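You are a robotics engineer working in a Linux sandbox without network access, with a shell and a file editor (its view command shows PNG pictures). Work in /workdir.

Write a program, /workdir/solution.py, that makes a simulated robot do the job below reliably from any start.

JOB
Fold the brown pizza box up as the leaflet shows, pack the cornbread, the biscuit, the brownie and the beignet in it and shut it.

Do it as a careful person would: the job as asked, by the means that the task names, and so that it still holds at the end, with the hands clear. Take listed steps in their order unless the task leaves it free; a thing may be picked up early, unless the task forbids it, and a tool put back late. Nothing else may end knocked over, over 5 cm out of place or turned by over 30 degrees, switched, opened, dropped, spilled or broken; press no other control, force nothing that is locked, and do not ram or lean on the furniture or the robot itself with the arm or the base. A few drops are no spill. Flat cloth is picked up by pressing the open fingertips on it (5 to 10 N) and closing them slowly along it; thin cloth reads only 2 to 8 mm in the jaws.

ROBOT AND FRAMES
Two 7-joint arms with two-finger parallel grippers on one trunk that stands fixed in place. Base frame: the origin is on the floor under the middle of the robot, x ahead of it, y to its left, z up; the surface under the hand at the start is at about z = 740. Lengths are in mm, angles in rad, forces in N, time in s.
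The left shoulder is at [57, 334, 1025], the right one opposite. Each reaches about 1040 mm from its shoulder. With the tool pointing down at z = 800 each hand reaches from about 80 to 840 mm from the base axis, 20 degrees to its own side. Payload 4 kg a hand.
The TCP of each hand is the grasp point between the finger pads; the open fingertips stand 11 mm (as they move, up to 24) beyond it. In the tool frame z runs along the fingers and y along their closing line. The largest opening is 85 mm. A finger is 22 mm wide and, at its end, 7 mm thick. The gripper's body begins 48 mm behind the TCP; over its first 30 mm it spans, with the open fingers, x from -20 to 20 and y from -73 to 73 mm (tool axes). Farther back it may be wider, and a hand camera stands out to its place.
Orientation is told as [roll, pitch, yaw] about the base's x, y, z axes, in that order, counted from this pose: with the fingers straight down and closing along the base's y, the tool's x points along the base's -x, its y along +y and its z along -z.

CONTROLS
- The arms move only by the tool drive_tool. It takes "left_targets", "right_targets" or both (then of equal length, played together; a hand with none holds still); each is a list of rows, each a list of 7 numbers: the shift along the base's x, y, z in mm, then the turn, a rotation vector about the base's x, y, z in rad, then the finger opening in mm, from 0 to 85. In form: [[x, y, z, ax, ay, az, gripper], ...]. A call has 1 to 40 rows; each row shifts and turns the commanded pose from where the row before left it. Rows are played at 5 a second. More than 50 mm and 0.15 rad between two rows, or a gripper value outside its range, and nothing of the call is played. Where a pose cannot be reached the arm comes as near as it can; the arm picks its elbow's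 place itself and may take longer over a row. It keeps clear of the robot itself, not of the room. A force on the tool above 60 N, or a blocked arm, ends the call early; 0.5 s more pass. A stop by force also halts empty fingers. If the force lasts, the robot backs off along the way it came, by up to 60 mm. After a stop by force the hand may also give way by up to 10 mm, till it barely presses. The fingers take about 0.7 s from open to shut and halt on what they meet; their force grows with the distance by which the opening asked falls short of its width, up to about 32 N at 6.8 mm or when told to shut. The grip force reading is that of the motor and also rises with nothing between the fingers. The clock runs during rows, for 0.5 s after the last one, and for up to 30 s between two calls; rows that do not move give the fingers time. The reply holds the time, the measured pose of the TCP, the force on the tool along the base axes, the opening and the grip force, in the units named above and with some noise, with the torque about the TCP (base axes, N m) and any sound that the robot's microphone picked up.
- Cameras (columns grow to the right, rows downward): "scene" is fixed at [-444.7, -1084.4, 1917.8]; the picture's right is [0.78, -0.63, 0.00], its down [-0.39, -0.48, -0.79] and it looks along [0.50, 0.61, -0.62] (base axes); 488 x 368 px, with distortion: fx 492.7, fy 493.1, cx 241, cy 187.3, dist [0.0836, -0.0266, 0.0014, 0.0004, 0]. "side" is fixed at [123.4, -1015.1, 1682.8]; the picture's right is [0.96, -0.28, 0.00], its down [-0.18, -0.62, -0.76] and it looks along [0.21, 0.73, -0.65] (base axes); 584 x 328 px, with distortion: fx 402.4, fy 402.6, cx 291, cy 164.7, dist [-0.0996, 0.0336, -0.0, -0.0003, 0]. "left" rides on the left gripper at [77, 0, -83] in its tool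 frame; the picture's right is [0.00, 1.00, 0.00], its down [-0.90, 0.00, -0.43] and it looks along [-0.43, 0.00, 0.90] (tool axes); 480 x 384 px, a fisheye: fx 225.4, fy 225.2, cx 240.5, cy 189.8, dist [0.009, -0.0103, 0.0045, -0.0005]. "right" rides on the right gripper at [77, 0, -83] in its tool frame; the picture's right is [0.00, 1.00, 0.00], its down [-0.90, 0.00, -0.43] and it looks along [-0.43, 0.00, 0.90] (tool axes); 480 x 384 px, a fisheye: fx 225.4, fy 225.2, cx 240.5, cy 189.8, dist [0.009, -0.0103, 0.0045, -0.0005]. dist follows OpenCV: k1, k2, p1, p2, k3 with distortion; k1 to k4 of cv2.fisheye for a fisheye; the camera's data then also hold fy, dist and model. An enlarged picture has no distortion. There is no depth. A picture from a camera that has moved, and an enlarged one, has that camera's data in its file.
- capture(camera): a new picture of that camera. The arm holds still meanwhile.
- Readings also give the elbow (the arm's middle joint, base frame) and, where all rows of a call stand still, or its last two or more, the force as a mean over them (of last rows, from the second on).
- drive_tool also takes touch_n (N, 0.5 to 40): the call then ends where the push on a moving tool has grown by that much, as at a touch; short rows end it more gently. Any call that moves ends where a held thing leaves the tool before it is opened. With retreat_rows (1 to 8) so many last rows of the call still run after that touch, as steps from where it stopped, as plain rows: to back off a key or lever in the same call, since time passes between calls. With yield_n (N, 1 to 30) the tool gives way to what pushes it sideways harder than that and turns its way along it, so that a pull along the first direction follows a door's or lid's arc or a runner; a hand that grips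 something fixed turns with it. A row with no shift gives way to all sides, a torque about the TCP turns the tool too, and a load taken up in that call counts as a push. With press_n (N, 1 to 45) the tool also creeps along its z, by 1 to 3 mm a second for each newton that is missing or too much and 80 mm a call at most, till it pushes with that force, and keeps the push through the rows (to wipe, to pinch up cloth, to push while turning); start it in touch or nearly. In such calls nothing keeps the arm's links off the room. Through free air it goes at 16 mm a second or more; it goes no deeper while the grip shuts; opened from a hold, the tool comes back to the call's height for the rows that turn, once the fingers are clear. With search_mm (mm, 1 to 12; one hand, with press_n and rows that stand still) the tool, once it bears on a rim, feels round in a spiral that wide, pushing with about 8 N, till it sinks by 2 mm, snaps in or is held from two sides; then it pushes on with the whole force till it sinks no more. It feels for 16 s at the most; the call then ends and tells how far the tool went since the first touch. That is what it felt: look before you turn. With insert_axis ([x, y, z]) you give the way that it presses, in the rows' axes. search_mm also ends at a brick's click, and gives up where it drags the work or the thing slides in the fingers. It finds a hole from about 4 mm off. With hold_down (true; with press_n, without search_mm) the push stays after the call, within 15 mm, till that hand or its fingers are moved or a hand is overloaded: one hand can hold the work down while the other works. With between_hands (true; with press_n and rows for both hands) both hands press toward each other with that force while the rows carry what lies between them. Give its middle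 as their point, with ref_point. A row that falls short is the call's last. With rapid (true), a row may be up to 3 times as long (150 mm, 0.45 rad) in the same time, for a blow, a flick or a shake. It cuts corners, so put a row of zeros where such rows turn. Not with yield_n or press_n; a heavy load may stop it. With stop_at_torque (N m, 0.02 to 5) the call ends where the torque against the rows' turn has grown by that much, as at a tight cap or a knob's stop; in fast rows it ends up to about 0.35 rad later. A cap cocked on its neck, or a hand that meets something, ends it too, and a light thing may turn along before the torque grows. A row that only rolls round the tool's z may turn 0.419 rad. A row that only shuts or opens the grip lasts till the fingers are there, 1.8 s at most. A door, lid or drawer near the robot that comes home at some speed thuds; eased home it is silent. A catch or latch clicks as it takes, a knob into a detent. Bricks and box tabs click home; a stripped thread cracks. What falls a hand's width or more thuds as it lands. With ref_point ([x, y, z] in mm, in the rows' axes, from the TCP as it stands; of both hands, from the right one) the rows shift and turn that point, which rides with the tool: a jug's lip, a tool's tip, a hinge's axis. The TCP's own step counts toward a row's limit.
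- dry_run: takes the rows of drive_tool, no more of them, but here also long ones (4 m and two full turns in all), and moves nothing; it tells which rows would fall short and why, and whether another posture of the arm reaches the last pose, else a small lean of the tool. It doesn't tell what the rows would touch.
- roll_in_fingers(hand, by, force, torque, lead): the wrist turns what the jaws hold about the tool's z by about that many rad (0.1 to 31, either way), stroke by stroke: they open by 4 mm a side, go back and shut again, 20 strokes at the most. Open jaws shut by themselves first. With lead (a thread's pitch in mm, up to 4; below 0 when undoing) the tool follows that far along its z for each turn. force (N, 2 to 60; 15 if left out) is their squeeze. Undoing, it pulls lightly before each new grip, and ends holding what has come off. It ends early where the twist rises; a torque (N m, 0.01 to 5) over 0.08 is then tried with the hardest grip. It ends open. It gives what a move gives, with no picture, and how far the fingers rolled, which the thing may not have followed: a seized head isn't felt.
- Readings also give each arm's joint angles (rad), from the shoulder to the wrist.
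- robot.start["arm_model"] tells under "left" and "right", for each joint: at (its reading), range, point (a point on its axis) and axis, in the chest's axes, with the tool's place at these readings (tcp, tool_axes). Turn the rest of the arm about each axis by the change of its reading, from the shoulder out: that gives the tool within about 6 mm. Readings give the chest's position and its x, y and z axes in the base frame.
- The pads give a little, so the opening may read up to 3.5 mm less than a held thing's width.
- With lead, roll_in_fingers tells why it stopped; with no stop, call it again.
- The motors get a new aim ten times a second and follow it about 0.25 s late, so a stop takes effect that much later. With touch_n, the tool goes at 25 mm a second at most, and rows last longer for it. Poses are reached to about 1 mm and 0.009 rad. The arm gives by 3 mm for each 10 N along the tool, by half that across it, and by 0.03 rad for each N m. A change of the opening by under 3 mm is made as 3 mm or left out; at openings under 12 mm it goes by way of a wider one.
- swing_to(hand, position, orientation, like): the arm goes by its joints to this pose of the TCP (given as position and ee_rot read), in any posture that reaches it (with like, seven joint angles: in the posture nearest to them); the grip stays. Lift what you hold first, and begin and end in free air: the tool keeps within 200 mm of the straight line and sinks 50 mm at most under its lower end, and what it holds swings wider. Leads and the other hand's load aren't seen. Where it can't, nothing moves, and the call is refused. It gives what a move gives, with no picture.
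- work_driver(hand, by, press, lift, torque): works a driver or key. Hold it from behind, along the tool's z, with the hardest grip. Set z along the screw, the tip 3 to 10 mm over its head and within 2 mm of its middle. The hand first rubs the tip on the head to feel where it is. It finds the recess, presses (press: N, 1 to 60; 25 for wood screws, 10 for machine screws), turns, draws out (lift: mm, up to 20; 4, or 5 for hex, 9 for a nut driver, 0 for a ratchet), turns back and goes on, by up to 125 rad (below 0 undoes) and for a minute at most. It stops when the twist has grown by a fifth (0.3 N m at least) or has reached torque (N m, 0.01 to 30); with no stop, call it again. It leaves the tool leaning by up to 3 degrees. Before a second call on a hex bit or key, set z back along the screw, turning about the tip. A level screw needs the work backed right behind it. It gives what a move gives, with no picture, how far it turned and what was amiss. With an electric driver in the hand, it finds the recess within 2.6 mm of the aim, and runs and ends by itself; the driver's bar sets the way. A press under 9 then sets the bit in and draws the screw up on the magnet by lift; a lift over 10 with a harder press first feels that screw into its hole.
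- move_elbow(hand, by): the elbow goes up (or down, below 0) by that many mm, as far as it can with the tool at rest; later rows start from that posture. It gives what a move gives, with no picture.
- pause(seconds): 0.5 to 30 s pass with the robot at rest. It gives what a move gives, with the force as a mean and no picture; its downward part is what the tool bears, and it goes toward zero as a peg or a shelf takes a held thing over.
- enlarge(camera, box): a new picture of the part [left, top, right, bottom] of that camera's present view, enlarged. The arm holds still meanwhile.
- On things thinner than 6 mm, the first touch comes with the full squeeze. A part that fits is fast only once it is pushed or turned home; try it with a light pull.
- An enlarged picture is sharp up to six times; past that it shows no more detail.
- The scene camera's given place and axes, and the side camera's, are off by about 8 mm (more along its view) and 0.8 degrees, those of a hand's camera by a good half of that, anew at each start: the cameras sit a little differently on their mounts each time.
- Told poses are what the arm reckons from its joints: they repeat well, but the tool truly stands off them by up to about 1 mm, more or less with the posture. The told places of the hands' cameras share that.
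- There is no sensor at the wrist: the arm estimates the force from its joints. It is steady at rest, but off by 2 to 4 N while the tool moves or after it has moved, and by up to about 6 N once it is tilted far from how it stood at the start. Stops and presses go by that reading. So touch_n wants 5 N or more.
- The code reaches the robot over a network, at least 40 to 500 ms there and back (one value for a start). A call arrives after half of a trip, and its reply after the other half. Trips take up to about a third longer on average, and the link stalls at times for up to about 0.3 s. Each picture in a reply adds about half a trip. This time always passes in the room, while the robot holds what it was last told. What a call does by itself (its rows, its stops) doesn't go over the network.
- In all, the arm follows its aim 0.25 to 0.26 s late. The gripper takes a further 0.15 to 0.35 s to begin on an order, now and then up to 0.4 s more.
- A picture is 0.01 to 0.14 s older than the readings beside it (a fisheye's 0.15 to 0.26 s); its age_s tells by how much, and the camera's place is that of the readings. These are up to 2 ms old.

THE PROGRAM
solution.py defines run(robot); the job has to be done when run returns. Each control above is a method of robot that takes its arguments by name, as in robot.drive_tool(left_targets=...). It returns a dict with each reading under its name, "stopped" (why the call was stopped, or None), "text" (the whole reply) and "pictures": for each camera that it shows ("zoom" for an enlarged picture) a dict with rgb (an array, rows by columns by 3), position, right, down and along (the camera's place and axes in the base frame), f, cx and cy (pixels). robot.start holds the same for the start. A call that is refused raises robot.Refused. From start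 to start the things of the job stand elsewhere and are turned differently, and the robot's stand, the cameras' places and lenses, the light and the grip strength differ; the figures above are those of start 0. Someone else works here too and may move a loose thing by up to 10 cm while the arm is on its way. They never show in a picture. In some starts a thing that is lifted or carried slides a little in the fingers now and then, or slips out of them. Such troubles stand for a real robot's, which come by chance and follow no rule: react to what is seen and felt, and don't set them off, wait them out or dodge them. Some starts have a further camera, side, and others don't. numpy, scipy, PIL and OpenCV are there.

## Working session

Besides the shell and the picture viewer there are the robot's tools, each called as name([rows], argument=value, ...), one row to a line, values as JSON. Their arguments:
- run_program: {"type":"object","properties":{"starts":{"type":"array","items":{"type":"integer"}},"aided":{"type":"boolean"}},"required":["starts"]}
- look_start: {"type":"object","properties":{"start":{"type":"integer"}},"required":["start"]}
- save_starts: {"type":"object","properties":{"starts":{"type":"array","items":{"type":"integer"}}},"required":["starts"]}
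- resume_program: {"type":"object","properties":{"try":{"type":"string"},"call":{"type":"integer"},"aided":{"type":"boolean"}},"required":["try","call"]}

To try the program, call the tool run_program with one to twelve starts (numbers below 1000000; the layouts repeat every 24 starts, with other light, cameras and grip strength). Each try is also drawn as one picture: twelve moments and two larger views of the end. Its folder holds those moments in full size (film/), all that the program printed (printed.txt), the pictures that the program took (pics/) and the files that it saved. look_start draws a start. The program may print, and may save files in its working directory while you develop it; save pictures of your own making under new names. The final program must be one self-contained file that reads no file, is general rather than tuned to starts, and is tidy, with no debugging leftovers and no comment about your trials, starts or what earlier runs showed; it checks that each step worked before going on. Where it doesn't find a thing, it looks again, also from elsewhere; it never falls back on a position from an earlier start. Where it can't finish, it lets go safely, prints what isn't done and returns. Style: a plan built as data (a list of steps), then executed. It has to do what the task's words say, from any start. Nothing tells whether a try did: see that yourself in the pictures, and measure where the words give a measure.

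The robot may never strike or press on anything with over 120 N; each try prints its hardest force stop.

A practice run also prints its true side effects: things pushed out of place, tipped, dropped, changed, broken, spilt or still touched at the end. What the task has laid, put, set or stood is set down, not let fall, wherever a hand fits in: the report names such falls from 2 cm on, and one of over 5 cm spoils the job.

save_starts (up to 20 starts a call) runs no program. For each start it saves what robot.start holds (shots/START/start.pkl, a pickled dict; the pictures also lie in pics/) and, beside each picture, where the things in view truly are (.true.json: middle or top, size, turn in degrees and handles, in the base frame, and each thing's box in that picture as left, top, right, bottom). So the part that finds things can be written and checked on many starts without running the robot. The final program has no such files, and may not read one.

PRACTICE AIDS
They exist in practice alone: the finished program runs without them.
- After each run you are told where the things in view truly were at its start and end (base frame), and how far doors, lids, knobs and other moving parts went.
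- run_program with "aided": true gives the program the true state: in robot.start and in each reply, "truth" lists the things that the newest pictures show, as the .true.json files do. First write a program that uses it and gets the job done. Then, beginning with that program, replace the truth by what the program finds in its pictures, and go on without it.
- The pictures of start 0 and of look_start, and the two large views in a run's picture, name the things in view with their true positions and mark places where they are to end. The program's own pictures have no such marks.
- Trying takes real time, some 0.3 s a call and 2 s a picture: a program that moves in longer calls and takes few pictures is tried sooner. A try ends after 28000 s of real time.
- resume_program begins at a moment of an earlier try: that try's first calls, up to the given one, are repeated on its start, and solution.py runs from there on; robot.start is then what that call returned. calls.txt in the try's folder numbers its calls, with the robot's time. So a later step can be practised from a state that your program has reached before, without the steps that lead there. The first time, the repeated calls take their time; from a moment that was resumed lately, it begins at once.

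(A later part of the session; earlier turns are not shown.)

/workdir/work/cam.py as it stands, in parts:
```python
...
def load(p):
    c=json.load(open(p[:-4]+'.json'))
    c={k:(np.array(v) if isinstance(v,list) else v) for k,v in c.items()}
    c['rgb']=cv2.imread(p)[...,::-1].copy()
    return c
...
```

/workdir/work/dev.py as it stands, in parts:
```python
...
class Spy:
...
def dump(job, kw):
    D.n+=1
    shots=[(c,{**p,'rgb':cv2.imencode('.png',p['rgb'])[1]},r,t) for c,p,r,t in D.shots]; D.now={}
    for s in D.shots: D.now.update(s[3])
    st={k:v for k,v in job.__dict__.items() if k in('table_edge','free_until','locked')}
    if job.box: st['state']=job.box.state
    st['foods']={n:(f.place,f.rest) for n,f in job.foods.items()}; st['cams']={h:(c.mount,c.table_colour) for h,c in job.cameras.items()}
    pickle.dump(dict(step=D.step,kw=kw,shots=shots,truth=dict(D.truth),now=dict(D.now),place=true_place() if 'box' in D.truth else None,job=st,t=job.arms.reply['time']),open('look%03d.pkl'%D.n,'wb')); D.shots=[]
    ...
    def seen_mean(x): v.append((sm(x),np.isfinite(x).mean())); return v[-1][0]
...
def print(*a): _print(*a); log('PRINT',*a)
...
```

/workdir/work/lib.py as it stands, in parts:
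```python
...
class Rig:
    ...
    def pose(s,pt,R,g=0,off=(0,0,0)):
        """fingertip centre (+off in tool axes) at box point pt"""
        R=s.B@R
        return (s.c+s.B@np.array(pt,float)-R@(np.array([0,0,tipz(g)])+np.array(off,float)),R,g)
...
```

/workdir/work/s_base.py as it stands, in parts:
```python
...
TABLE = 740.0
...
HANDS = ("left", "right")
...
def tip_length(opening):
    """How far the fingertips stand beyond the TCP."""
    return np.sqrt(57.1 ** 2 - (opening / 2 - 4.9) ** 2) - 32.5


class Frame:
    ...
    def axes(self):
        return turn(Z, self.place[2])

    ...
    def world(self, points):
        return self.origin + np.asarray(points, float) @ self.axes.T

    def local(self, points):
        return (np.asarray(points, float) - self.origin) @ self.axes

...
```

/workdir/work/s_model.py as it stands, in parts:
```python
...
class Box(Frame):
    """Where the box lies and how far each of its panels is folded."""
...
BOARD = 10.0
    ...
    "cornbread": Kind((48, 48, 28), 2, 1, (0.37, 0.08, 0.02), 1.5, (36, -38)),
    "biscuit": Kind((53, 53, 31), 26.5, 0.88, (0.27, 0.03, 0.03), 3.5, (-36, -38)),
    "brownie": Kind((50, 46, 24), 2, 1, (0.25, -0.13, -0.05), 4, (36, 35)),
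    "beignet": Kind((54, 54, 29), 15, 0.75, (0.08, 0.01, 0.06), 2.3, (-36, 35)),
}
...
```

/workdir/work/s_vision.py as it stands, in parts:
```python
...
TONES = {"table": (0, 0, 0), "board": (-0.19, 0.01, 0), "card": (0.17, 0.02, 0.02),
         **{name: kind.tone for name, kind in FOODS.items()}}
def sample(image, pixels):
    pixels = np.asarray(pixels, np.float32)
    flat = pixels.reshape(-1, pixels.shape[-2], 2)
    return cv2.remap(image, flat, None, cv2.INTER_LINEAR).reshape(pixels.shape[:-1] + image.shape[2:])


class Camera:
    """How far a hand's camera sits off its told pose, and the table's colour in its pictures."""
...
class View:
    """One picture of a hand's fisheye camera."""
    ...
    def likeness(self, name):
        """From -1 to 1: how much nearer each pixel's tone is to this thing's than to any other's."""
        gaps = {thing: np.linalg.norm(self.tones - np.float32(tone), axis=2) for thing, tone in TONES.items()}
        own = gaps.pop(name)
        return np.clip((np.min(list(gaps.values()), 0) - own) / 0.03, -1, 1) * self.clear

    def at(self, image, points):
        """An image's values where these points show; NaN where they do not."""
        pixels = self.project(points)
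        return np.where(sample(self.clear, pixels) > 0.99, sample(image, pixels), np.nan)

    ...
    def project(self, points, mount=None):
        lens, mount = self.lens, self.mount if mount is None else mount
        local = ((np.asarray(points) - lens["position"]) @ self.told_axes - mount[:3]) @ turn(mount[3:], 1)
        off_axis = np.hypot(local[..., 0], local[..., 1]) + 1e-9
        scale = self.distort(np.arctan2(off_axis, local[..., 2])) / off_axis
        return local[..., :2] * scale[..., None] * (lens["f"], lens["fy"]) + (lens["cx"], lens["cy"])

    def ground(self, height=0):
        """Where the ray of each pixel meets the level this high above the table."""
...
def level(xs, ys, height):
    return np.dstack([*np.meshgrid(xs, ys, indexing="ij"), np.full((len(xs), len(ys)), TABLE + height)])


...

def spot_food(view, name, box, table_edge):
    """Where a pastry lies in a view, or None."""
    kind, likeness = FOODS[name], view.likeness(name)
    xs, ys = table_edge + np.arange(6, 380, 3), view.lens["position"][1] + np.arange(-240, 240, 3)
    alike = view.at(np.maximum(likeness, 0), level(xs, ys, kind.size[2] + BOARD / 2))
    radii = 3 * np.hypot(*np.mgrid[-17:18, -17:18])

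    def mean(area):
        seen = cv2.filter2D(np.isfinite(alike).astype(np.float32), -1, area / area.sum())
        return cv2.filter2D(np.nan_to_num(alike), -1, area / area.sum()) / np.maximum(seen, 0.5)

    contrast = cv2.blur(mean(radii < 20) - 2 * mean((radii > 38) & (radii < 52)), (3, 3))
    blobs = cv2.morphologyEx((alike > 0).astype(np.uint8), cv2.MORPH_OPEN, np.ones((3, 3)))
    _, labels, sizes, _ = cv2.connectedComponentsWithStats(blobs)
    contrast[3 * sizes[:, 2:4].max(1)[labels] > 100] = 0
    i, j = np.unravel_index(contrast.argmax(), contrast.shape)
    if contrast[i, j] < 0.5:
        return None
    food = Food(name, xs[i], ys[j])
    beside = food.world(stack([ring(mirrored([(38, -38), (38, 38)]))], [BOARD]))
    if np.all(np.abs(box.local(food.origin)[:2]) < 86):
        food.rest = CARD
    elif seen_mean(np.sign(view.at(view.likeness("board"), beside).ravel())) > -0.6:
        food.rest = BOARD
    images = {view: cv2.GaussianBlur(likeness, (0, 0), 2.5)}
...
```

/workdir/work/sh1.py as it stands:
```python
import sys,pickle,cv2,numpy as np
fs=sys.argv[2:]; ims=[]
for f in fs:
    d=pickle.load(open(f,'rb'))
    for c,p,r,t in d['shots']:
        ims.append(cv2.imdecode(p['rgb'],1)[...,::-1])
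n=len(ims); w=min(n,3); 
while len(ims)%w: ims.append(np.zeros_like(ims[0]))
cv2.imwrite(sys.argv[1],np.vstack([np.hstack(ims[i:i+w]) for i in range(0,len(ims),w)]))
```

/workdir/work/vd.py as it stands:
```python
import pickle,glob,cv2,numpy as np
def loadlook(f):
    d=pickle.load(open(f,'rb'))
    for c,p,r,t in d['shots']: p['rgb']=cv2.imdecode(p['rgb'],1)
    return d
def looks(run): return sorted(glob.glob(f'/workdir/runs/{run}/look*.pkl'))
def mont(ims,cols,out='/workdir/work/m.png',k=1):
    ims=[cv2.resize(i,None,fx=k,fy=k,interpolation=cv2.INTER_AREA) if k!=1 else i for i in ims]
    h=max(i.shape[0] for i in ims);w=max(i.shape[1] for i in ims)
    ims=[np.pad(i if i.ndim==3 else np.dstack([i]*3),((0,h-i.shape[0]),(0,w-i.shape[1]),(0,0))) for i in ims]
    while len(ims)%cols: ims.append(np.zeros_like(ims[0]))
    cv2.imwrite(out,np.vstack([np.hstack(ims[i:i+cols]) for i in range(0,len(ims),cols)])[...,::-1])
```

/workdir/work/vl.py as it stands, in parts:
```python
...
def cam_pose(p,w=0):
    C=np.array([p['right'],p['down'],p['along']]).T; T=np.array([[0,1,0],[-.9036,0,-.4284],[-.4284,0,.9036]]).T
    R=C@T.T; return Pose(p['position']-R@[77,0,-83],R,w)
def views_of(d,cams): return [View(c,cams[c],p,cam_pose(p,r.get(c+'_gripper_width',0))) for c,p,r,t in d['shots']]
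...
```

```bash
cd /workdir/work; cat vl.py; cat > v8.py <<'E'
exec(open('/workdir/work/vl.py').read())
import sys
d=loadlook('/workdir/runs/049_start73/look017.pkl'); j=d['job']
cams={h:Camera() for h in HANDS}
for h in HANDS: cams[h].mount[:],cams[h].table_colour=j['cams'][h]
v=views_of(d,cams)[0]
b=Box(); b.state=np.array(j['state'])
L=v.likeness('beignet')
mont([v.rgb.astype(np.uint8),((L+1)*127).astype(np.uint8),(v.clear*255).astype(np.uint8)],3,'/tmp/a.png')
print(v.tones[230,240],v.tones[210,240],v.tones[260,240])
print(spot_food(v,'beignet',b,j['table_edge']))
E
python3 v8.py
```

```text
import pickle,glob,json,time
exec(open('/workdir/work/s_base.py').read()+open('/workdir/work/s_model.py').read()+open('/workdir/work/s_vision.py').read())
from vd import *
np.set_printoptions(precision=2,suppress=True,linewidth=200)
def pose_of(r,h):
    return Pose(np.array(r[h+'_position'],float),Rotation.from_euler('xyz',r[h+'_ee_rot']).as_matrix()@FINGERS_DOWN,r[h+'_gripper_width'])
def start(s):
    st=pickle.load(open(f'/workdir/shots/{s}/start.pkl','rb')); T={}
    for f in glob.glob(f'/workdir/shots/{s}/pics/*.true.json'):
        for t in json.load(open(f))['things']: T[t['name']]=t
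    return st,T
def cam_pose(p,w=0):
    C=np.array([p['right'],p['down'],p['along']]).T; T=np.array([[0,1,0],[-.9036,0,-.4284],[-.4284,0,.9036]]).T
    R=C@T.T; return Pose(p['position']-R@[77,0,-83],R,w)
def views_of(d,cams): return [View(c,cams[c],p,cam_pose(p,r.get(c+'_gripper_width',0))) for c,p,r,t in d['shots']]
def true_box(d):
    b=Box(*d['place']); T=dict(d['truth'])
    for n in b.angles:
        if n in T: b.angles[n]=T[n]['now']
    return b
def draw(v,solids,k=2,img=None):
    im=cv2.resize(v.lens['rgb'] if img is None else img,None,fx=k,fy=k,interpolation=cv2.INTER_CUBIC)
    l,i,n=v.silhouette(solids)
    for p in v.project(np.hstack(solids)[l,i]): cv2.circle(im,tuple(np.round(((p+.5)*k-.5)*8).astype(int)),8,(255,0,0),-1,shift=3)
    return im
[0.04 0.01 0.01] [ 0.07 -0.01 -0.02] [0.06 0.01 0.01]
None
```

View /tmp/a.png

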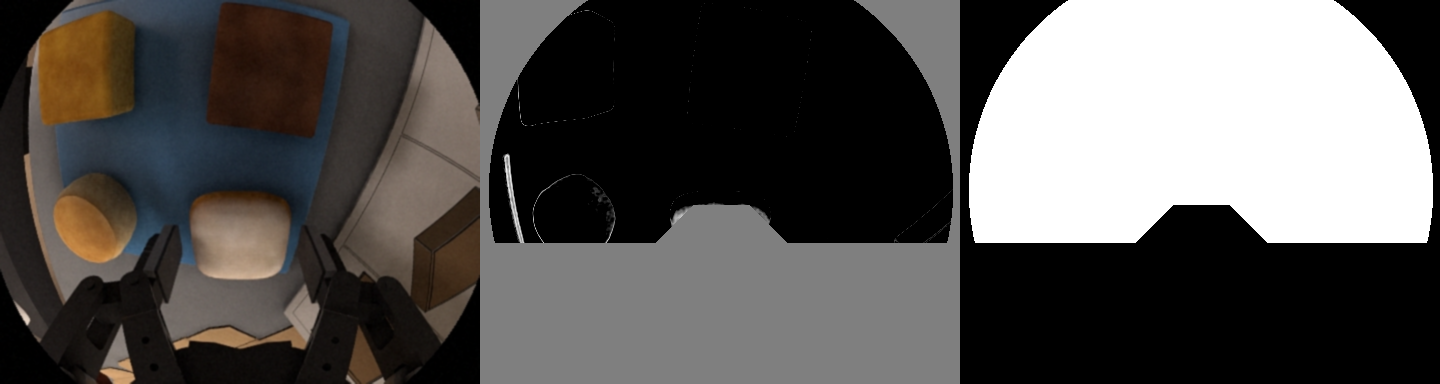

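```bash
cd /workdir/work; grep -h "hand beig" ../runs/04[45]*/log.txt | cut -c1-70 | head -40; grep -n "still\|PRINT" ../runs/049_start1022/log.txt ../runs/048_start54/log.txt | cut -c1-170 | grep -B2 PRINT; cat > v9.py <<'E'
exec(open('/workdir/work/vl.py').read())
import sys
ims=[]
for f in sorted(glob.glob('/workdir/runs/04[589]_*/look*.pkl')):
    d=pickle.load(open(f,'rb'))
    k=d['kw']; n=k.get('still') or k.get('hand')
    if n!='beignet': continue
    d=loadlook(f); j=d['job']; cams={h:Camera() for h in HANDS}
    for h in HANDS: cams[h].mount[:],cams[h].table_colour=j['cams'][h]
    c,p,r,t=d['shots'][-1]; pose=cam_pose(p,66 if 'still' in k else 52)
    z=(pose.position+pose.axes[:,2]*tip_length(pose.opening))[2]-TABLE
    if 'still' in k and z>30: continue
    v=View(c,cams[c],p,pose); x,y,zz=pose.position + pose.axes[:, 2] * tip_length(pose.opening)
    patch = level(x + np.arange(-12, 13, 3), y + np.arange(-12, 13, 3), zz - TABLE - 10 + 29)
    T=sample(v.tones,v.project(patch)).reshape(-1,3)
    print(f.split('/')[-2],list(k)[0],round(z),T.mean(0).round(3),'%.2f'%seen_mean(v.at(v.likeness('beignet'),patch).ravel()),cams['left'].table_colour)
E
python3 v9.py
```

```text
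FOOD 30 hand beignet 0.98 1.00 [381.0, 249.0, 826.0] 
FOOD 31 hand beignet 1.00 1.00 [382.0, 99.0, 825.0] 
FOOD 32 hand beignet 0.98 1.00 [382.0, 248.0, 825.0] beig(382,248,825,
FOOD 33 hand beignet -0.99 1.00 [382.0, 248.0, 764.0] 
FOOD 30 hand beignet 1.00 1.00 [425.0, 115.0, 826.0] 
FOOD 31 hand beignet 1.00 1.00 [425.0, -34.0, 826.0] 
FOOD 32 hand beignet 1.00 1.00 [425.0, 115.0, 826.0] 
FOOD 33 hand beignet -0.94 1.00 [426.0, 116.0, 764.0] 
FOOD 30 hand beignet 0.88 1.00 [425.0, 88.0, 826.0] 
FOOD 31 hand beignet 0.94 1.00 [426.0, -62.0, 825.0] 
FOOD 32 hand beignet 0.80 1.00 [426.0, 88.0, 826.0] 
FOOD 33 hand beignet -0.98 1.00 [427.0, 88.0, 764.0] 
FOOD 30 hand beignet 0.96 1.00 [424.0, 182.0, 825.0] beig(424,182,825,
FOOD 31 hand beignet 0.99 1.00 [423.0, 32.0, 825.0] 
FOOD 32 hand beignet 0.97 1.00 [424.0, 182.0, 826.0] beig(424,182,826,
FOOD 33 hand beignet -0.96 1.00 [425.0, 182.0, 764.0] 
FOOD 27 hand beignet 0.94 1.00 [426.0, 134.0, 826.0] 
FOOD 28 hand beignet 1.00 1.00 [425.0, -16.0, 827.0] 
FOOD 29 hand beignet 0.95 1.00 [426.0, 134.0, 827.0] 
FOOD 30 hand beignet -1.00 1.00 [426.0, 134.0, 764.0] 
FOOD 30 hand beignet 0.97 1.00 [416.0, 124.0, 827.0] 
FOOD 31 hand beignet 0.96 1.00 [416.0, -27.0, 827.0] 
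FOOD 32 hand beignet 0.92 1.00 [417.0, 125.0, 827.0] 
FOOD 33 hand beignet -1.00 1.00 [415.0, 123.0, 764.0] 
FOOD 30 hand beignet 0.85 1.00 [279.0, 206.0, 826.0] 
FOOD 31 hand beignet 0.99 1.00 [278.0, 56.0, 826.0] 
FOOD 32 hand beignet 0.89 1.00 [278.0, 206.0, 826.0] 
FOOD 33 hand beignet -1.00 1.00 [279.0, 206.0, 764.0] 
FOOD 30 hand beignet 0.45 1.00 [424.0, 25.0, 827.0] beig(424,25,827,0)
FOOD 31 hand beignet 0.55 1.00 [423.0, -124.0, 826.0] 
FOOD 32 hand beignet 0.50 1.00 [423.0, 25.0, 827.0] 
FOOD 33 hand beignet -1.00 1.00 [424.0, 26.0, 764.0] 
../runs/049_start1022/log.txt:50:FOOD 11 still (array([-0.5, -3.4, -0.3]), array([ 0.1, -1.9])) 
../runs/049_start1022/log.txt:54:FOOD 12 still None 
../runs/049_start1022/log.txt:55:PRINT pack the brownie: the brownie has been moved
--
../runs/049_start1022/log.txt:68:FOOD 15 still (array([-0.1, -0. , -5.1]), array([-0.6,  0.4])) 
../runs/049_start1022/log.txt:70:FOOD 16 still (array([-0.3,  0.3, -3.9]), array([-0.8,  0.6])) 
../runs/049_start1022/log.txt:74:PRINT The box is folded, packed and shut.
--
../runs/048_start54/log.txt:47:FOOD 11 still (array([ 0.8, -0.8,  0.6]), '') 
../runs/048_start54/log.txt:51:FOOD 12 still None 
../runs/048_start54/log.txt:52:PRINT pack the beignet: the beignet has been moved
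../runs/048_start54/log.txt:56:PRINT The box is folded, packed and shut.
045_start65 still 24 [0.05 0.   0.03] 0.74 [ 95.36 101.97 109.04]
045_start65 hand 83 [0.07 0.01 0.03] 0.96 [ 95.36 101.97 109.04]
045_start65 hand 83 [0.07 0.01 0.04] 1.00 [ 95.36 101.97 109.04]
045_start65 hand 83 [0.07 0.   0.03] 0.96 [ 95.36 101.97 109.04]
045_start65 hand 82 [ 0.08 -0.08 -0.07] -0.99 [ 95.36 101.97 109.04]
045_start66 still 25 [0.07 0.   0.05] 0.83 [65.64 73.33 81.72]
045_start66 hand 83 [0.07 0.   0.05] 0.98 [65.64 73.33 81.72]
045_start66 hand 83 [0.07 0.   0.06] 0.99 [65.64 73.33 81.72]
045_start66 hand 83 [0.07 0.   0.05] 0.98 [65.64 73.33 81.72]
045_start66 hand 83 [0.08 0.   0.02] -0.94 [65.64 73.33 81.72]
045_start67 still 24 [0.06 0.01 0.03] 0.83 [88.47 93.31 99.5 ]
045_start67 hand 83 [0.06 0.01 0.03] 0.88 [88.47 93.31 99.5 ]
045_start67 hand 82 [0.06 0.01 0.04] 0.93 [88.47 93.31 99.5 ]
045_start67 hand 83 [0.06 0.01 0.03] 0.80 [88.47 93.31 99.5 ]
045_start67 hand 82 [ 0.05  0.   -0.  ] -0.99 [88.47 93.31 99.5 ]
045_start68 still 24 [0.05 0.01 0.03] 0.72 [101.75 116.67 129.55]
045_start68 hand 83 [0.07 0.01 0.03] 0.93 [101.75 116.67 129.55]
045_start68 hand 83 [0.07 0.01 0.04] 0.96 [101.75 116.67 129.55]
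045_start68 hand 83 [0.07 0.01 0.03] 0.95 [101.75 116.67 129.55]
045_start68 hand 83 [0.09 0.01 0.01] -0.97 [101.75 116.67 129.55]
045_start69 still 23 [0.06 0.01 0.03] 0.88 [106.47 109.5  113.46]
045_start69 hand 82 [0.06 0.01 0.03] 0.94 [106.47 109.5  113.46]
045_start69 hand 83 [0.07 0.01 0.03] 0.99 [106.47 109.5  113.46]
045_start69 hand 83 [0.07 0.01 0.03] 0.96 [106.47 109.5  113.46]
045_start69 hand 83 [-0. -0.  0.] -1.00 [106.47 109.5  113.46]
045_start70 still 23 [0.06 0.01 0.04] 0.89 [88.88 89.45 90.9 ]
045_start70 hand 83 [0.06 0.01 0.05] 0.99 [88.88 89.45 90.9 ]
045_start70 hand 83 [0.06 0.01 0.05] 0.98 [88.88 89.45 90.9 ]
045_start70 hand 83 [0.06 0.01 0.04] 0.95 [88.88 89.45 90.9 ]
045_start70 hand 83 [-0.   -0.    0.01] -1.00 [88.88 89.45 90.9 ]
045_start71 still 25 [0.06 0.01 0.03] 0.86 [81.55 87.24 88.82]
045_start71 hand 83 [0.07 0.01 0.02] 0.85 [81.55 87.24 88.82]
045_start71 hand 83 [0.07 0.01 0.05] 0.98 [81.55 87.24 88.82]
045_start71 hand 83 [0.07 0.01 0.03] 0.90 [81.55 87.24 88.82]
045_start71 hand 83 [-0.    0.    0.01] -1.00 [81.55 87.24 88.82]
045_start73 still 24 [0.06 0.01 0.02] 0.74 [131.72 122.37 116.25]
045_start73 hand 83 [0.06 0.01 0.01] 0.47 [131.72 122.37 116.25]
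045_start73 hand 82 [0.06 0.01 0.02] 0.58 [131.72 122.37 116.25]
045_start73 hand 83 [0.06 0.01 0.01] 0.55 [131.72 122.37 116.25]
045_start73 hand 83 [-0.   -0.   -0.01] -1.00 [131.72 122.37 116.25]
048_start61 still 23 [0.06 0.01 0.02] 0.73 [92.35 93.78 94.23]
048_start69 still 23 [0.06 0.01 0.03] 0.94 [106.07 109.08 113.02]
049_start1022 still 24 [0.09 0.01 0.01] 0.57 [104.72 111.85 121.97]
049_start51 still 25 [0.06 0.01 0.03] 0.79 [104.31 104.69 107.13]
049_start70 still 24 [0.06 0.01 0.04] 0.86 [89.05 89.64 91.16]
049_start73 still 25 [0.06 0.01 0.01] 0.37 [131.42 122.07 116.  ]
```

```bash
cd /workdir/work; sed -n 40,54p ../runs/048_start54/log.txt | cut -c1-150; python3 sh1.py /tmp/a.png ../runs/048_start54/look01{1,2}.pkl
```

```text
 t689 gra grasp:1429 l[-214,383,121] F[3,-1,0] w54/0 | 
  -> True {}
===== 4 pack the beignet t688.8 real 1175
 t690 tra seek:1002 l[-206,439,190] F[2,0,-0] w0/14 | 
FOOD 10 corn[415.7 133.1  -6.6]r10 bisc[427.7 214.5  -6.1]r10 brow[336.1 157.8  78.3]r10 beig[343.7 224.7  -0. ]r10 
GRIP Grip(heading=np.float64(269.96498942336), lean=0, width=54)
 t692 tra xpack:1438 l[-208,471,138] F[3,-1,-0] w66/0 | 
FOOD 11 still (array([ 0.8, -0.8,  0.6]), '') 
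GRIP Grip(heading=np.float64(270.60814216459755), lean=0, width=54)
 t694 tra xpack:1441 l[-206,470,103] F[4,-0,-0] w66/0 | 
 t695 tra xpack:1442 l[-206,469,52] F[1,-0,0] w66/0 | 
FOOD 12 still None 
PRINT pack the beignet: the beignet has been moved
 t697 set let_go:212 l[-206,469,59] F[1,-0,-0] w85/0 | 
 t699 tra recover:1206 l[-207,470,130] F[2,0,-2] w85/0 r[-110,-229,270] F[-2,1,2] w0/18 | 
```

View /tmp/a.png

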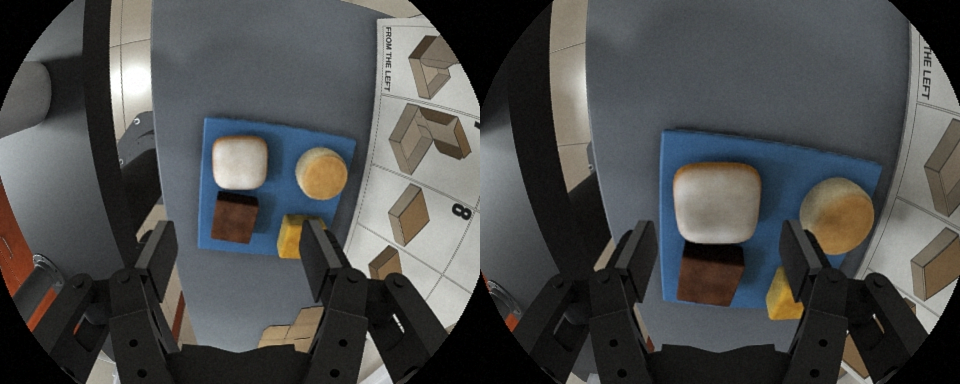

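```bash
cd /workdir/work; nproc; cat > v10.py <<'E'
exec(open('/workdir/work/vl.py').read())
import sys
from multiprocessing import Pool
def cases():
    out=[]
    for f in sorted(glob.glob('/workdir/runs/0[234][0-9]_*/look*.pkl')):
        run=f.split('/')[-2]
        if int(run[:3])<26: continue
        d=pickle.load(open(f,'rb')); k=d['kw']
        if 'cams' not in d['job']: continue
        if 'food' in k and int(f[-7:-4])>1 or k.get('still')=='beignet': out.append(f)
    return out
def view_of(f):
    d=loadlook(f); j=d['job']; cams={h:Camera() for h in HANDS}
    for h in HANDS: cams[h].mount[:],cams[h].table_colour=j['cams'][h]
    sh=[s for s in d['shots'] if s[0]=='left']
    c,p,r,t=sh[-1]; v=View(c,cams[c],p,cam_pose(p,66 if 'still' in d['kw'] else 0))
    b=Box(); b.state=np.array(j['state']); return d,v,b,t
def tone(f):
    d,v,b,t=view_of(f)
    if 'beignet' in t: x,y,z=t['beignet']['centre']
    elif 'beignet' in d['job']['foods']: x,y=d['job']['foods']['beignet'][0][:2]; z=TABLE+24
    else: return None
    P=level(x+np.arange(-15,16,3),y+np.arange(-15,16,3),z-TABLE+14); px=v.project(P); ok=sample(v.clear,px)>.99
    if ok.mean()<.8: return None
    T=sample(v.tones,px)[ok]
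    return f,list(d['kw'])[0],v.lens['position'][2]-TABLE,T.mean(0),np.mean(v.at(v.likeness('beignet'),P)[ok])
if __name__=='__main__':
    C=cases(); pickle.dump(C,open('beig_cases.pkl','wb'))
    with Pool(4) as p: R=[r for r in p.map(tone,C) if r]
    print(len(C),len(R))
    for r in sorted(R,key=lambda r:r[4])[:25]: print(r[0][14:],r[1],round(r[2]),(r[3]*100).round(1),'%.2f'%r[4])
    A=np.array([r[3] for r in R]); print(np.percentile(A*100,[2,10,50,90,98],axis=0))
E
python3 v10.py
```

```text
2
560 419
048_start67/look012.pkl still 153 [-15.3   0.9   0.9] -0.60
035_start59/look040.pkl food 192 [ 5.2  0.2 -1.4] 0.18
049_start73/look017.pkl still 125 [6.  0.9 1. ] 0.25
035_start61/look043.pkl food 241 [ 5.5 -0.3  0.7] 0.27
048_start54/look012.pkl still 154 [6.3 0.6 0.8] 0.30
037_start73/look072.pkl food 278 [3.3 4.3 4.5] 0.34
035_start53/look034.pkl food 240 [5.9 0.4 0.1] 0.35
037_start73/look074.pkl food 277 [3.5 4.1 4.4] 0.40
042_start73/look016.pkl still 125 [6.  1.  1.6] 0.49
040_start73/look016.pkl still 124 [6.1 1.1 1.6] 0.51
035_start1022/look041.pkl food 192 [7.9 0.9 1. ] 0.51
044_start73/look053.pkl still 125 [6.  1.1 1.7] 0.52
037_start73/look069.pkl still 125 [5.9 0.8 1.9] 0.53
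049_start1022/look016.pkl still 124 [9.5 1.  1.2] 0.54
037_start73/look068.pkl still 153 [5.7 0.7 2.2] 0.56
044_start73/look077.pkl still 125 [6.  0.9 2. ] 0.57
044_start73/look069.pkl still 125 [6.  1.1 2. ] 0.58
030_start54/look053.pkl food 234 [5.4 0.1 2.8] 0.60
044_start73/look061.pkl still 124 [6. 1. 2.] 0.60
044_start73/look059.pkl still 240 [5.8 0.9 2.3] 0.60
039_start73/look004.pkl still 125 [6. 1. 2.] 0.61
042_start73/look015.pkl still 153 [5.8 0.9 2.3] 0.61
040_start73/look015.pkl still 153 [5.9 0.9 2.3] 0.62
035_start59/look055.pkl food 278 [5.  0.2 4.6] 0.63
045_start73/look029.pkl still 124 [6.  1.  2.1] 0.64
[[ 4.58 -1.03  1.6 ]
 [ 5.58  0.17  2.75]
 [ 6.41  0.84  4.31]
 [ 7.46  1.08  5.68]
 [ 8.44  1.81  6.92]]
```

```bash
cd /workdir/work; cat > v11.py <<'E'
exec(open('/workdir/work/v10.py').read().split("if __name__")[0])
cv2.setNumThreads(1)
C=pickle.load(open('beig_cases.pkl','rb'))
TT=eval(sys.argv[1])
def one(f):
    d,v,b,t=view_of(f); o=[]
    tr=t.get('beignet',{}).get('centre')
    for T in TT:
        TONES['beignet']=T
        fd=spot_food(v,'beignet',b,d['job']['table_edge'])
        o.append(None if fd is None else fd.place[:2])
    if tr is None and 'beignet' in d['truth']: tr=d['truth']['beignet']['centre']; vis=False
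    elif tr is None: vis=False
    else:
        P=level(tr[0]+np.arange(-25,26,5),tr[1]+np.arange(-25,26,5),tr[2]-TABLE+10); vis=(sample(v.clear,v.project(P))>.99).mean()>.9
    return f,tr,vis,o
with Pool(2) as p: R=p.map(one,C)
pickle.dump(R,open('beig_res.pkl','wb'))
for i,T in enumerate(TT):
    miss=[r[0][14:-4] for r in R if r[2] and r[3][i] is None]
    E=[(np.abs(r[3][i]-r[1][:2]).max(),r[0][14:-4]) for r in R if r[1] is not None and r[3][i] is not None]
    print(T,'vis',sum(r[2] for r in R),'miss',len(miss),miss[:12],'\n  false',[(round(e),f) for e,f in E if e>8][:14],'err',np.percentile([e for e,f in E],[50,90,98]))
E
time python3 v11.py "[(0.08,0.01,0.06),(0.07,0.01,0.045),(0.065,0.008,0.035)]"
```

```text
(0.08, 0.01, 0.06) vis 351 miss 1 ['049_start73/look017'] 
  false [(162, '026_start32/look036'), (162, '026_start32/look042'), (161, '026_start32/look048'), (192, '026_start33/look033'), (156, '030_start48/look036'), (156, '030_start48/look042'), (156, '030_start48/look048'), (10, '030_start50/look040'), (140, '030_start51/look044'), (9, '030_start52/look068'), (194, '030_start54/look039'), (153, '030_start54/look040'), (193, '030_start54/look045'), (194, '030_start54/look051')] err [  1.37   7.77 174.8 ]
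(0.07, 0.01, 0.045) vis 351 miss 0 [] 
  false [(162, '026_start32/look036'), (162, '026_start32/look042'), (162, '026_start32/look048'), (195, '026_start33/look033'), (8, '026_start40/look061'), (156, '030_start48/look036'), (156, '030_start48/look042'), (156, '030_start48/look048'), (9, '030_start50/look040'), (142, '030_start51/look044'), (9, '030_start52/look068'), (195, '030_start54/look039'), (195, '030_start54/look045'), (196, '030_start54/look051')] err [  1.38   7.94 187.98]
(0.065, 0.008, 0.035) vis 351 miss 0 [] 
  false [(162, '026_start32/look036'), (162, '026_start32/look042'), (162, '026_start32/look048'), (195, '026_start33/look033'), (9, '026_start40/look049'), (9, '026_start40/look061'), (156, '030_start48/look036'), (156, '030_start48/look042'), (156, '030_start48/look048'), (8, '030_start50/look040'), (141, '030_start51/look044'), (8, '030_start52/look068'), (195, '030_start54/look039'), (195, '030_start54/look045')] err [  1.42 149.06 195.29]
real	2m55.761s
user	5m37.268s
sys	0m4.238s
```

```bash
cd /workdir/work; cat > v12.py <<'E'
exec(open('/workdir/work/v10.py').read().split("if __name__")[0])
R=pickle.load(open('beig_res.pkl','rb'))
for i in range(3): print(sum(1 for r in R if r[1] is not None and r[3][i] is not None and np.abs(r[3][i]-r[1][:2]).max()>30), sum(1 for r in R if r[2] and r[3][i] is not None and np.abs(r[3][i]-r[1][:2]).max()>30))
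TONES['beignet']=(0.07,0.01,0.045)
ims=[]
for f in ['026_start32/look036','026_start33/look033','030_start51/look044','030_start54/look039']:
    d,v,b,t=view_of('/workdir/runs/'+f+'.pkl'); fd=spot_food(v,'beignet',b,d['job']['table_edge'])
    im=v.lens['rgb'].copy(); p=v.project(fd.world((0,0,30))); cv2.circle(im,tuple(p.astype(int)),20,(255,0,0),1); print(b.local(fd.origin),fd.rest)
    ims+=[im,((v.likeness('beignet')+1)*127).astype(np.uint8)]
mont(ims,4,'/tmp/a.png',.75)
E
python3 v12.py
```

```text
36 1
36 0
50 0
[-174.93  161.74    0.  ] 0.0
[-178.06  360.92    0.  ] 0.0
[-160.32  174.98    0.  ] 10.0
[-170.82  173.57    0.  ] 0.0
```

View /tmp/a.png

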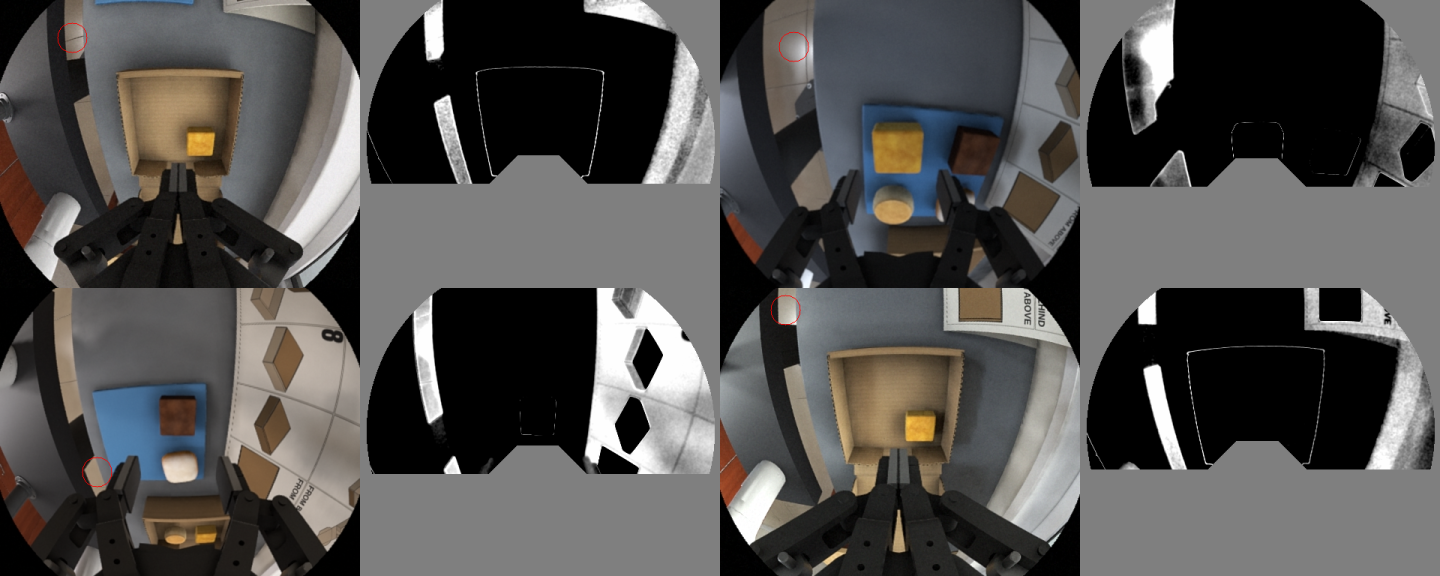

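```bash
cd /workdir/work; python3 - <<'E'
s=open('s_vision.py').read()
s=s.replace("""    alike = view.at(np.maximum(likeness, 0), level(xs, ys, kind.size[2] + BOARD / 2))
""","""    on_table = view.ground()[..., 0] > table_edge
    alike = view.at(np.maximum(likeness, 0) * on_table, level(xs, ys, kind.size[2] + BOARD / 2))
""")
open('s_vision.py','w').write(s)
s=open('s_model.py').read()
s=s.replace("(0.08, 0.01, 0.06), 2.3","(0.07, 0.01, 0.045), 2.1").replace("(0.27, 0.03, 0.03), 3.5","(0.27, 0.03, 0.03), 2.9").replace("(0.25, -0.13, -0.05), 4,","(0.25, -0.13, -0.05), 3.3,")
open('s_model.py','w').write(s)
E
time python3 v11.py "[(0.07,0.01,0.045)]"; cat ev.py; grep -h XX ../runs/049*/log.txt
```

```text
(0.07, 0.01, 0.045) vis 351 miss 0 [] 
  false [(8, '026_start40/look061'), (9, '030_start50/look040'), (9, '030_start52/look068'), (8, '030_start55/look055'), (8, '035_start53/look034'), (8, '035_start53/look041'), (251, '035_start58/look033'), (9, '035_start59/look040'), (176, '035_start61/look039'), (169, '035_start61/look044'), (9, '037_start69/look061'), (9, '037_start71/look063'), (204, '044_start73/look057')] err [1.28 5.04 8.48]
import glob,pickle,sys,collections
T=collections.defaultdict(lambda:[0,0])
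for f in sorted(glob.glob('/workdir/runs/%s*/ev_*.pkl'%sys.argv[1])):
    d=pickle.load(open(f,'rb'))
    print(f.split('/')[3][4:],f[-8:-4],*[k+':'+''.join('x' if e[0] else '.' for e in v) for k,v in d.items()],'F%.1f'%(sum(e[3] for e in list(d.values())[0])/len(list(d.values())[0])))
    for k,v in d.items(): T[k][0]+=sum(e[0] for e in v); T[k][1]+=len(v)
print(dict(T))
print(collections.Counter((k,tuple(e[1])) for f in glob.glob('/workdir/runs/%s*/ev_*.pkl'%sys.argv[1]) for k,v in pickle.load(open(f,'rb')).items() for e in v if e[0]))
XX corn 0.8:.....x.. F0.1-2.8 l0.6 1.1:........ F0.0-0.2 l-0.1 1.4:........ F0.0-0.7 l0.2 1.7:........ F0.0-0.7 l0.5 2.0:........ F0.0-0.8 l0.4
XX bisc 1.8:........ F0.0-1.2 l0.5 2.2:........ F0.0-2.0 l0.8 2.6:........ F0.1-2.5 l0.7 3.0:........ F0.7-3.6 l0.9
XX beig 0.8:........ F0.1-1.2 l0.5 1.1:........ F0.5-1.5 l0.6 1.4:........ F0.4-2.1 l0.9 1.7:.x...... F0.1-1.7 l0.5 2.0:........ F0.5-2.5 l0.6 2.3:........ F1.0-2.3 l0.7
XX corn 0.8:.x...... F0.0-0.4 l0.4 1.1:........ F0.0-0.5 l0.3 1.4:........ F0.0-1.7 l0.5 1.7:........ F0.2-2.0 l0.6 2.0:.....x F0.7-2.1 l0.6
XX bisc 1.8:........ F0.0-0.7 l0.3 2.2:........ F0.0-2.1 l0.6 2.6:........ F0.8-2.9 l0.7 3.0:........ F1.9-3.9 l1.1
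XX brow 2.0:.x...... F0.0-1.3 l0.0 2.5:x
XX beig 0.8:........ F0.0-0.4 l0.3 1.1:........ F0.0-1.2 l0.5 1.4:........ F0.1-2.1 l0.6 1.7:........ F1.4-5.9 l0.6 2.0:..x..... F0.0-5.6 l0.4 2.3:........ F0.1-0.9 l0.2
XX corn 0.8:.....x.. F0.0-1.8 l0.6 1.1:........ F0.0-0.2 l-0.5 1.4:........ F0.0-0.1 l-0.2 1.7:........ F0.0-0.1 l0.1 2.0:........ F0.0-0.1 l0.4
XX bisc 1.8:........ F0.1-2.0 l0.6 2.2:........ F0.8-3.0 l0.7 2.6:x....... F0.0-0.1 l0.5 3.0:........ F0.0-0.1 l-0.1
XX brow 2.0:.x.x F0.6-1.3 l0.5
XX beig 0.8:........ F0.0-1.5 l0.7 1.1:........ F0.3-1.6 l0.6 1.4:........ F0.3-5.3 l0.6 1.7:...x.... F0.1-5.2 l0.3 2.0:........ F0.0-0.1 l0.5 2.3:........ F0.0-0.8 l0.3
XX corn 0.8:........ F0.2-5.2 l0.6 1.1:...x.... F0.0-5.2 l0.1 1.4:........ F0.0-0.1 l0.2 1.7:........ F0.0-0.2 l0.5 2.0:........ F0.0-0.9 l0.1
XX bisc 1.8:........ F0.1-2.8 l0.7 2.2:........ F0.2-3.1 l0.8 2.6:x....... F0.0-0.2 l-0.0 3.0:........ F0.0-0.1 l0.4
XX brow 2.0:.x...... F0.0-1.2 l0.4 2.5:.x F1.3-1.3 l0.1
real	0m56.687s
user	1m46.496s
sys	0m3.739s
```

```bash
cd /workdir/work; cat > v12.py <<'E'
exec(open('/workdir/work/v10.py').read().split("if __name__")[0])
R=pickle.load(open('beig_res.pkl','rb'))
print([r[0][14:-4] for r in R if r[1] is not None and r[3][0] is not None and np.abs(r[3][0]-r[1][:2]).max()>30])
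ims=[]
for f in ['035_start58/look033','035_start61/look039','044_start73/look057']:
    d,v,b,t=view_of('/workdir/runs/'+f+'.pkl'); fd=spot_food(v,'beignet',b,d['job']['table_edge'])
    im=v.lens['rgb'].copy(); p=v.project(fd.world((0,0,30))); cv2.circle(im,tuple(p.astype(int)),20,(255,0,0),1); print(b.local(fd.origin),fd.rest)
    ims+=[im]
mont(ims,3,'/tmp/a.png',.75)
E
python3 v12.py
```

```text
['035_start58/look033', '035_start61/look039', '035_start61/look044', '044_start73/look057']
[223.01 282.2    0.  ] 0.0
[100.44 409.34   0.  ] 0.0
[104.3 410.4   0. ] 0.0
```

View /tmp/a.png

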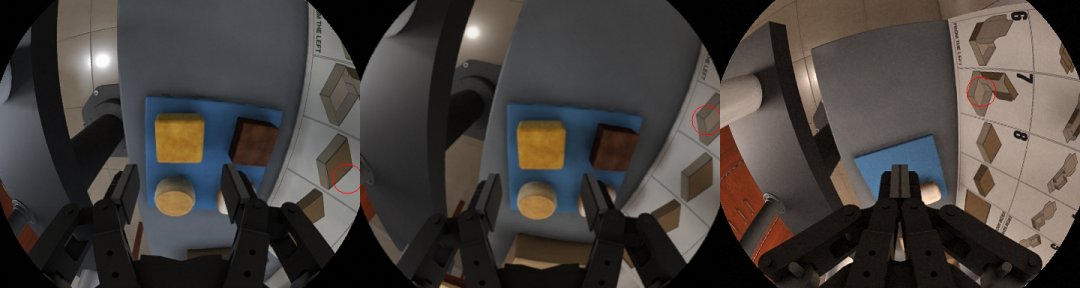

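```bash
cd /workdir/work; cat > v13.py <<'E'
src=open('/workdir/work/v10.py').read().split("if __name__")[0]
exec(src)
vs=open('s_vision.py').read(); i=vs.index('def spot_food'); code=vs[i:].replace("    if contrast[i, j] < 0.5:","    return contrast[i,j],xs[i]-table_edge\n    if contrast[i, j] < 0.5:")
exec(code)
cv2.setNumThreads(1)
R=pickle.load(open('beig_res.pkl','rb'))
def one(r):
    d,v,b,t=view_of(r[0]); return spot_food(v,'beignet',b,d['job']['table_edge'])
with Pool(2) as p: Q=p.map(one,R)
bad=[(r[0][14:-4],np.round(q,2)) for r,q in zip(R,Q) if r[1] is not None and r[3][0] is not None and np.abs(r[3][0]-r[1][:2]).max()>30]; print(bad)
G=np.array([q for r,q in zip(R,Q) if r[2]]); print(np.percentile(G,[0,1,5,20,50,95,100],axis=0))
G=np.array([q for r,q in zip(R,Q) if r[3][0] is None]); print(np.percentile(G,[50,95,100],axis=0))
E
python3 v13.py
```

```text
[('035_start58/look033', array([  0.62, 378.  ])), ('035_start61/look039', array([  0.93, 282.  ])), ('035_start61/look044', array([  0.8, 273. ])), ('044_start73/look057', array([  0.52, 273.  ]))]
[[  0.63  63.  ]
 [  0.77  64.5 ]
 [  0.91  72.  ]
 [  0.97  90.  ]
 [  1.   153.  ]
 [  1.   177.  ]
 [  1.   180.  ]]
[[  0.     6.  ]
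 [  0.34 307.2 ]
 [  0.41 378.  ]]
```

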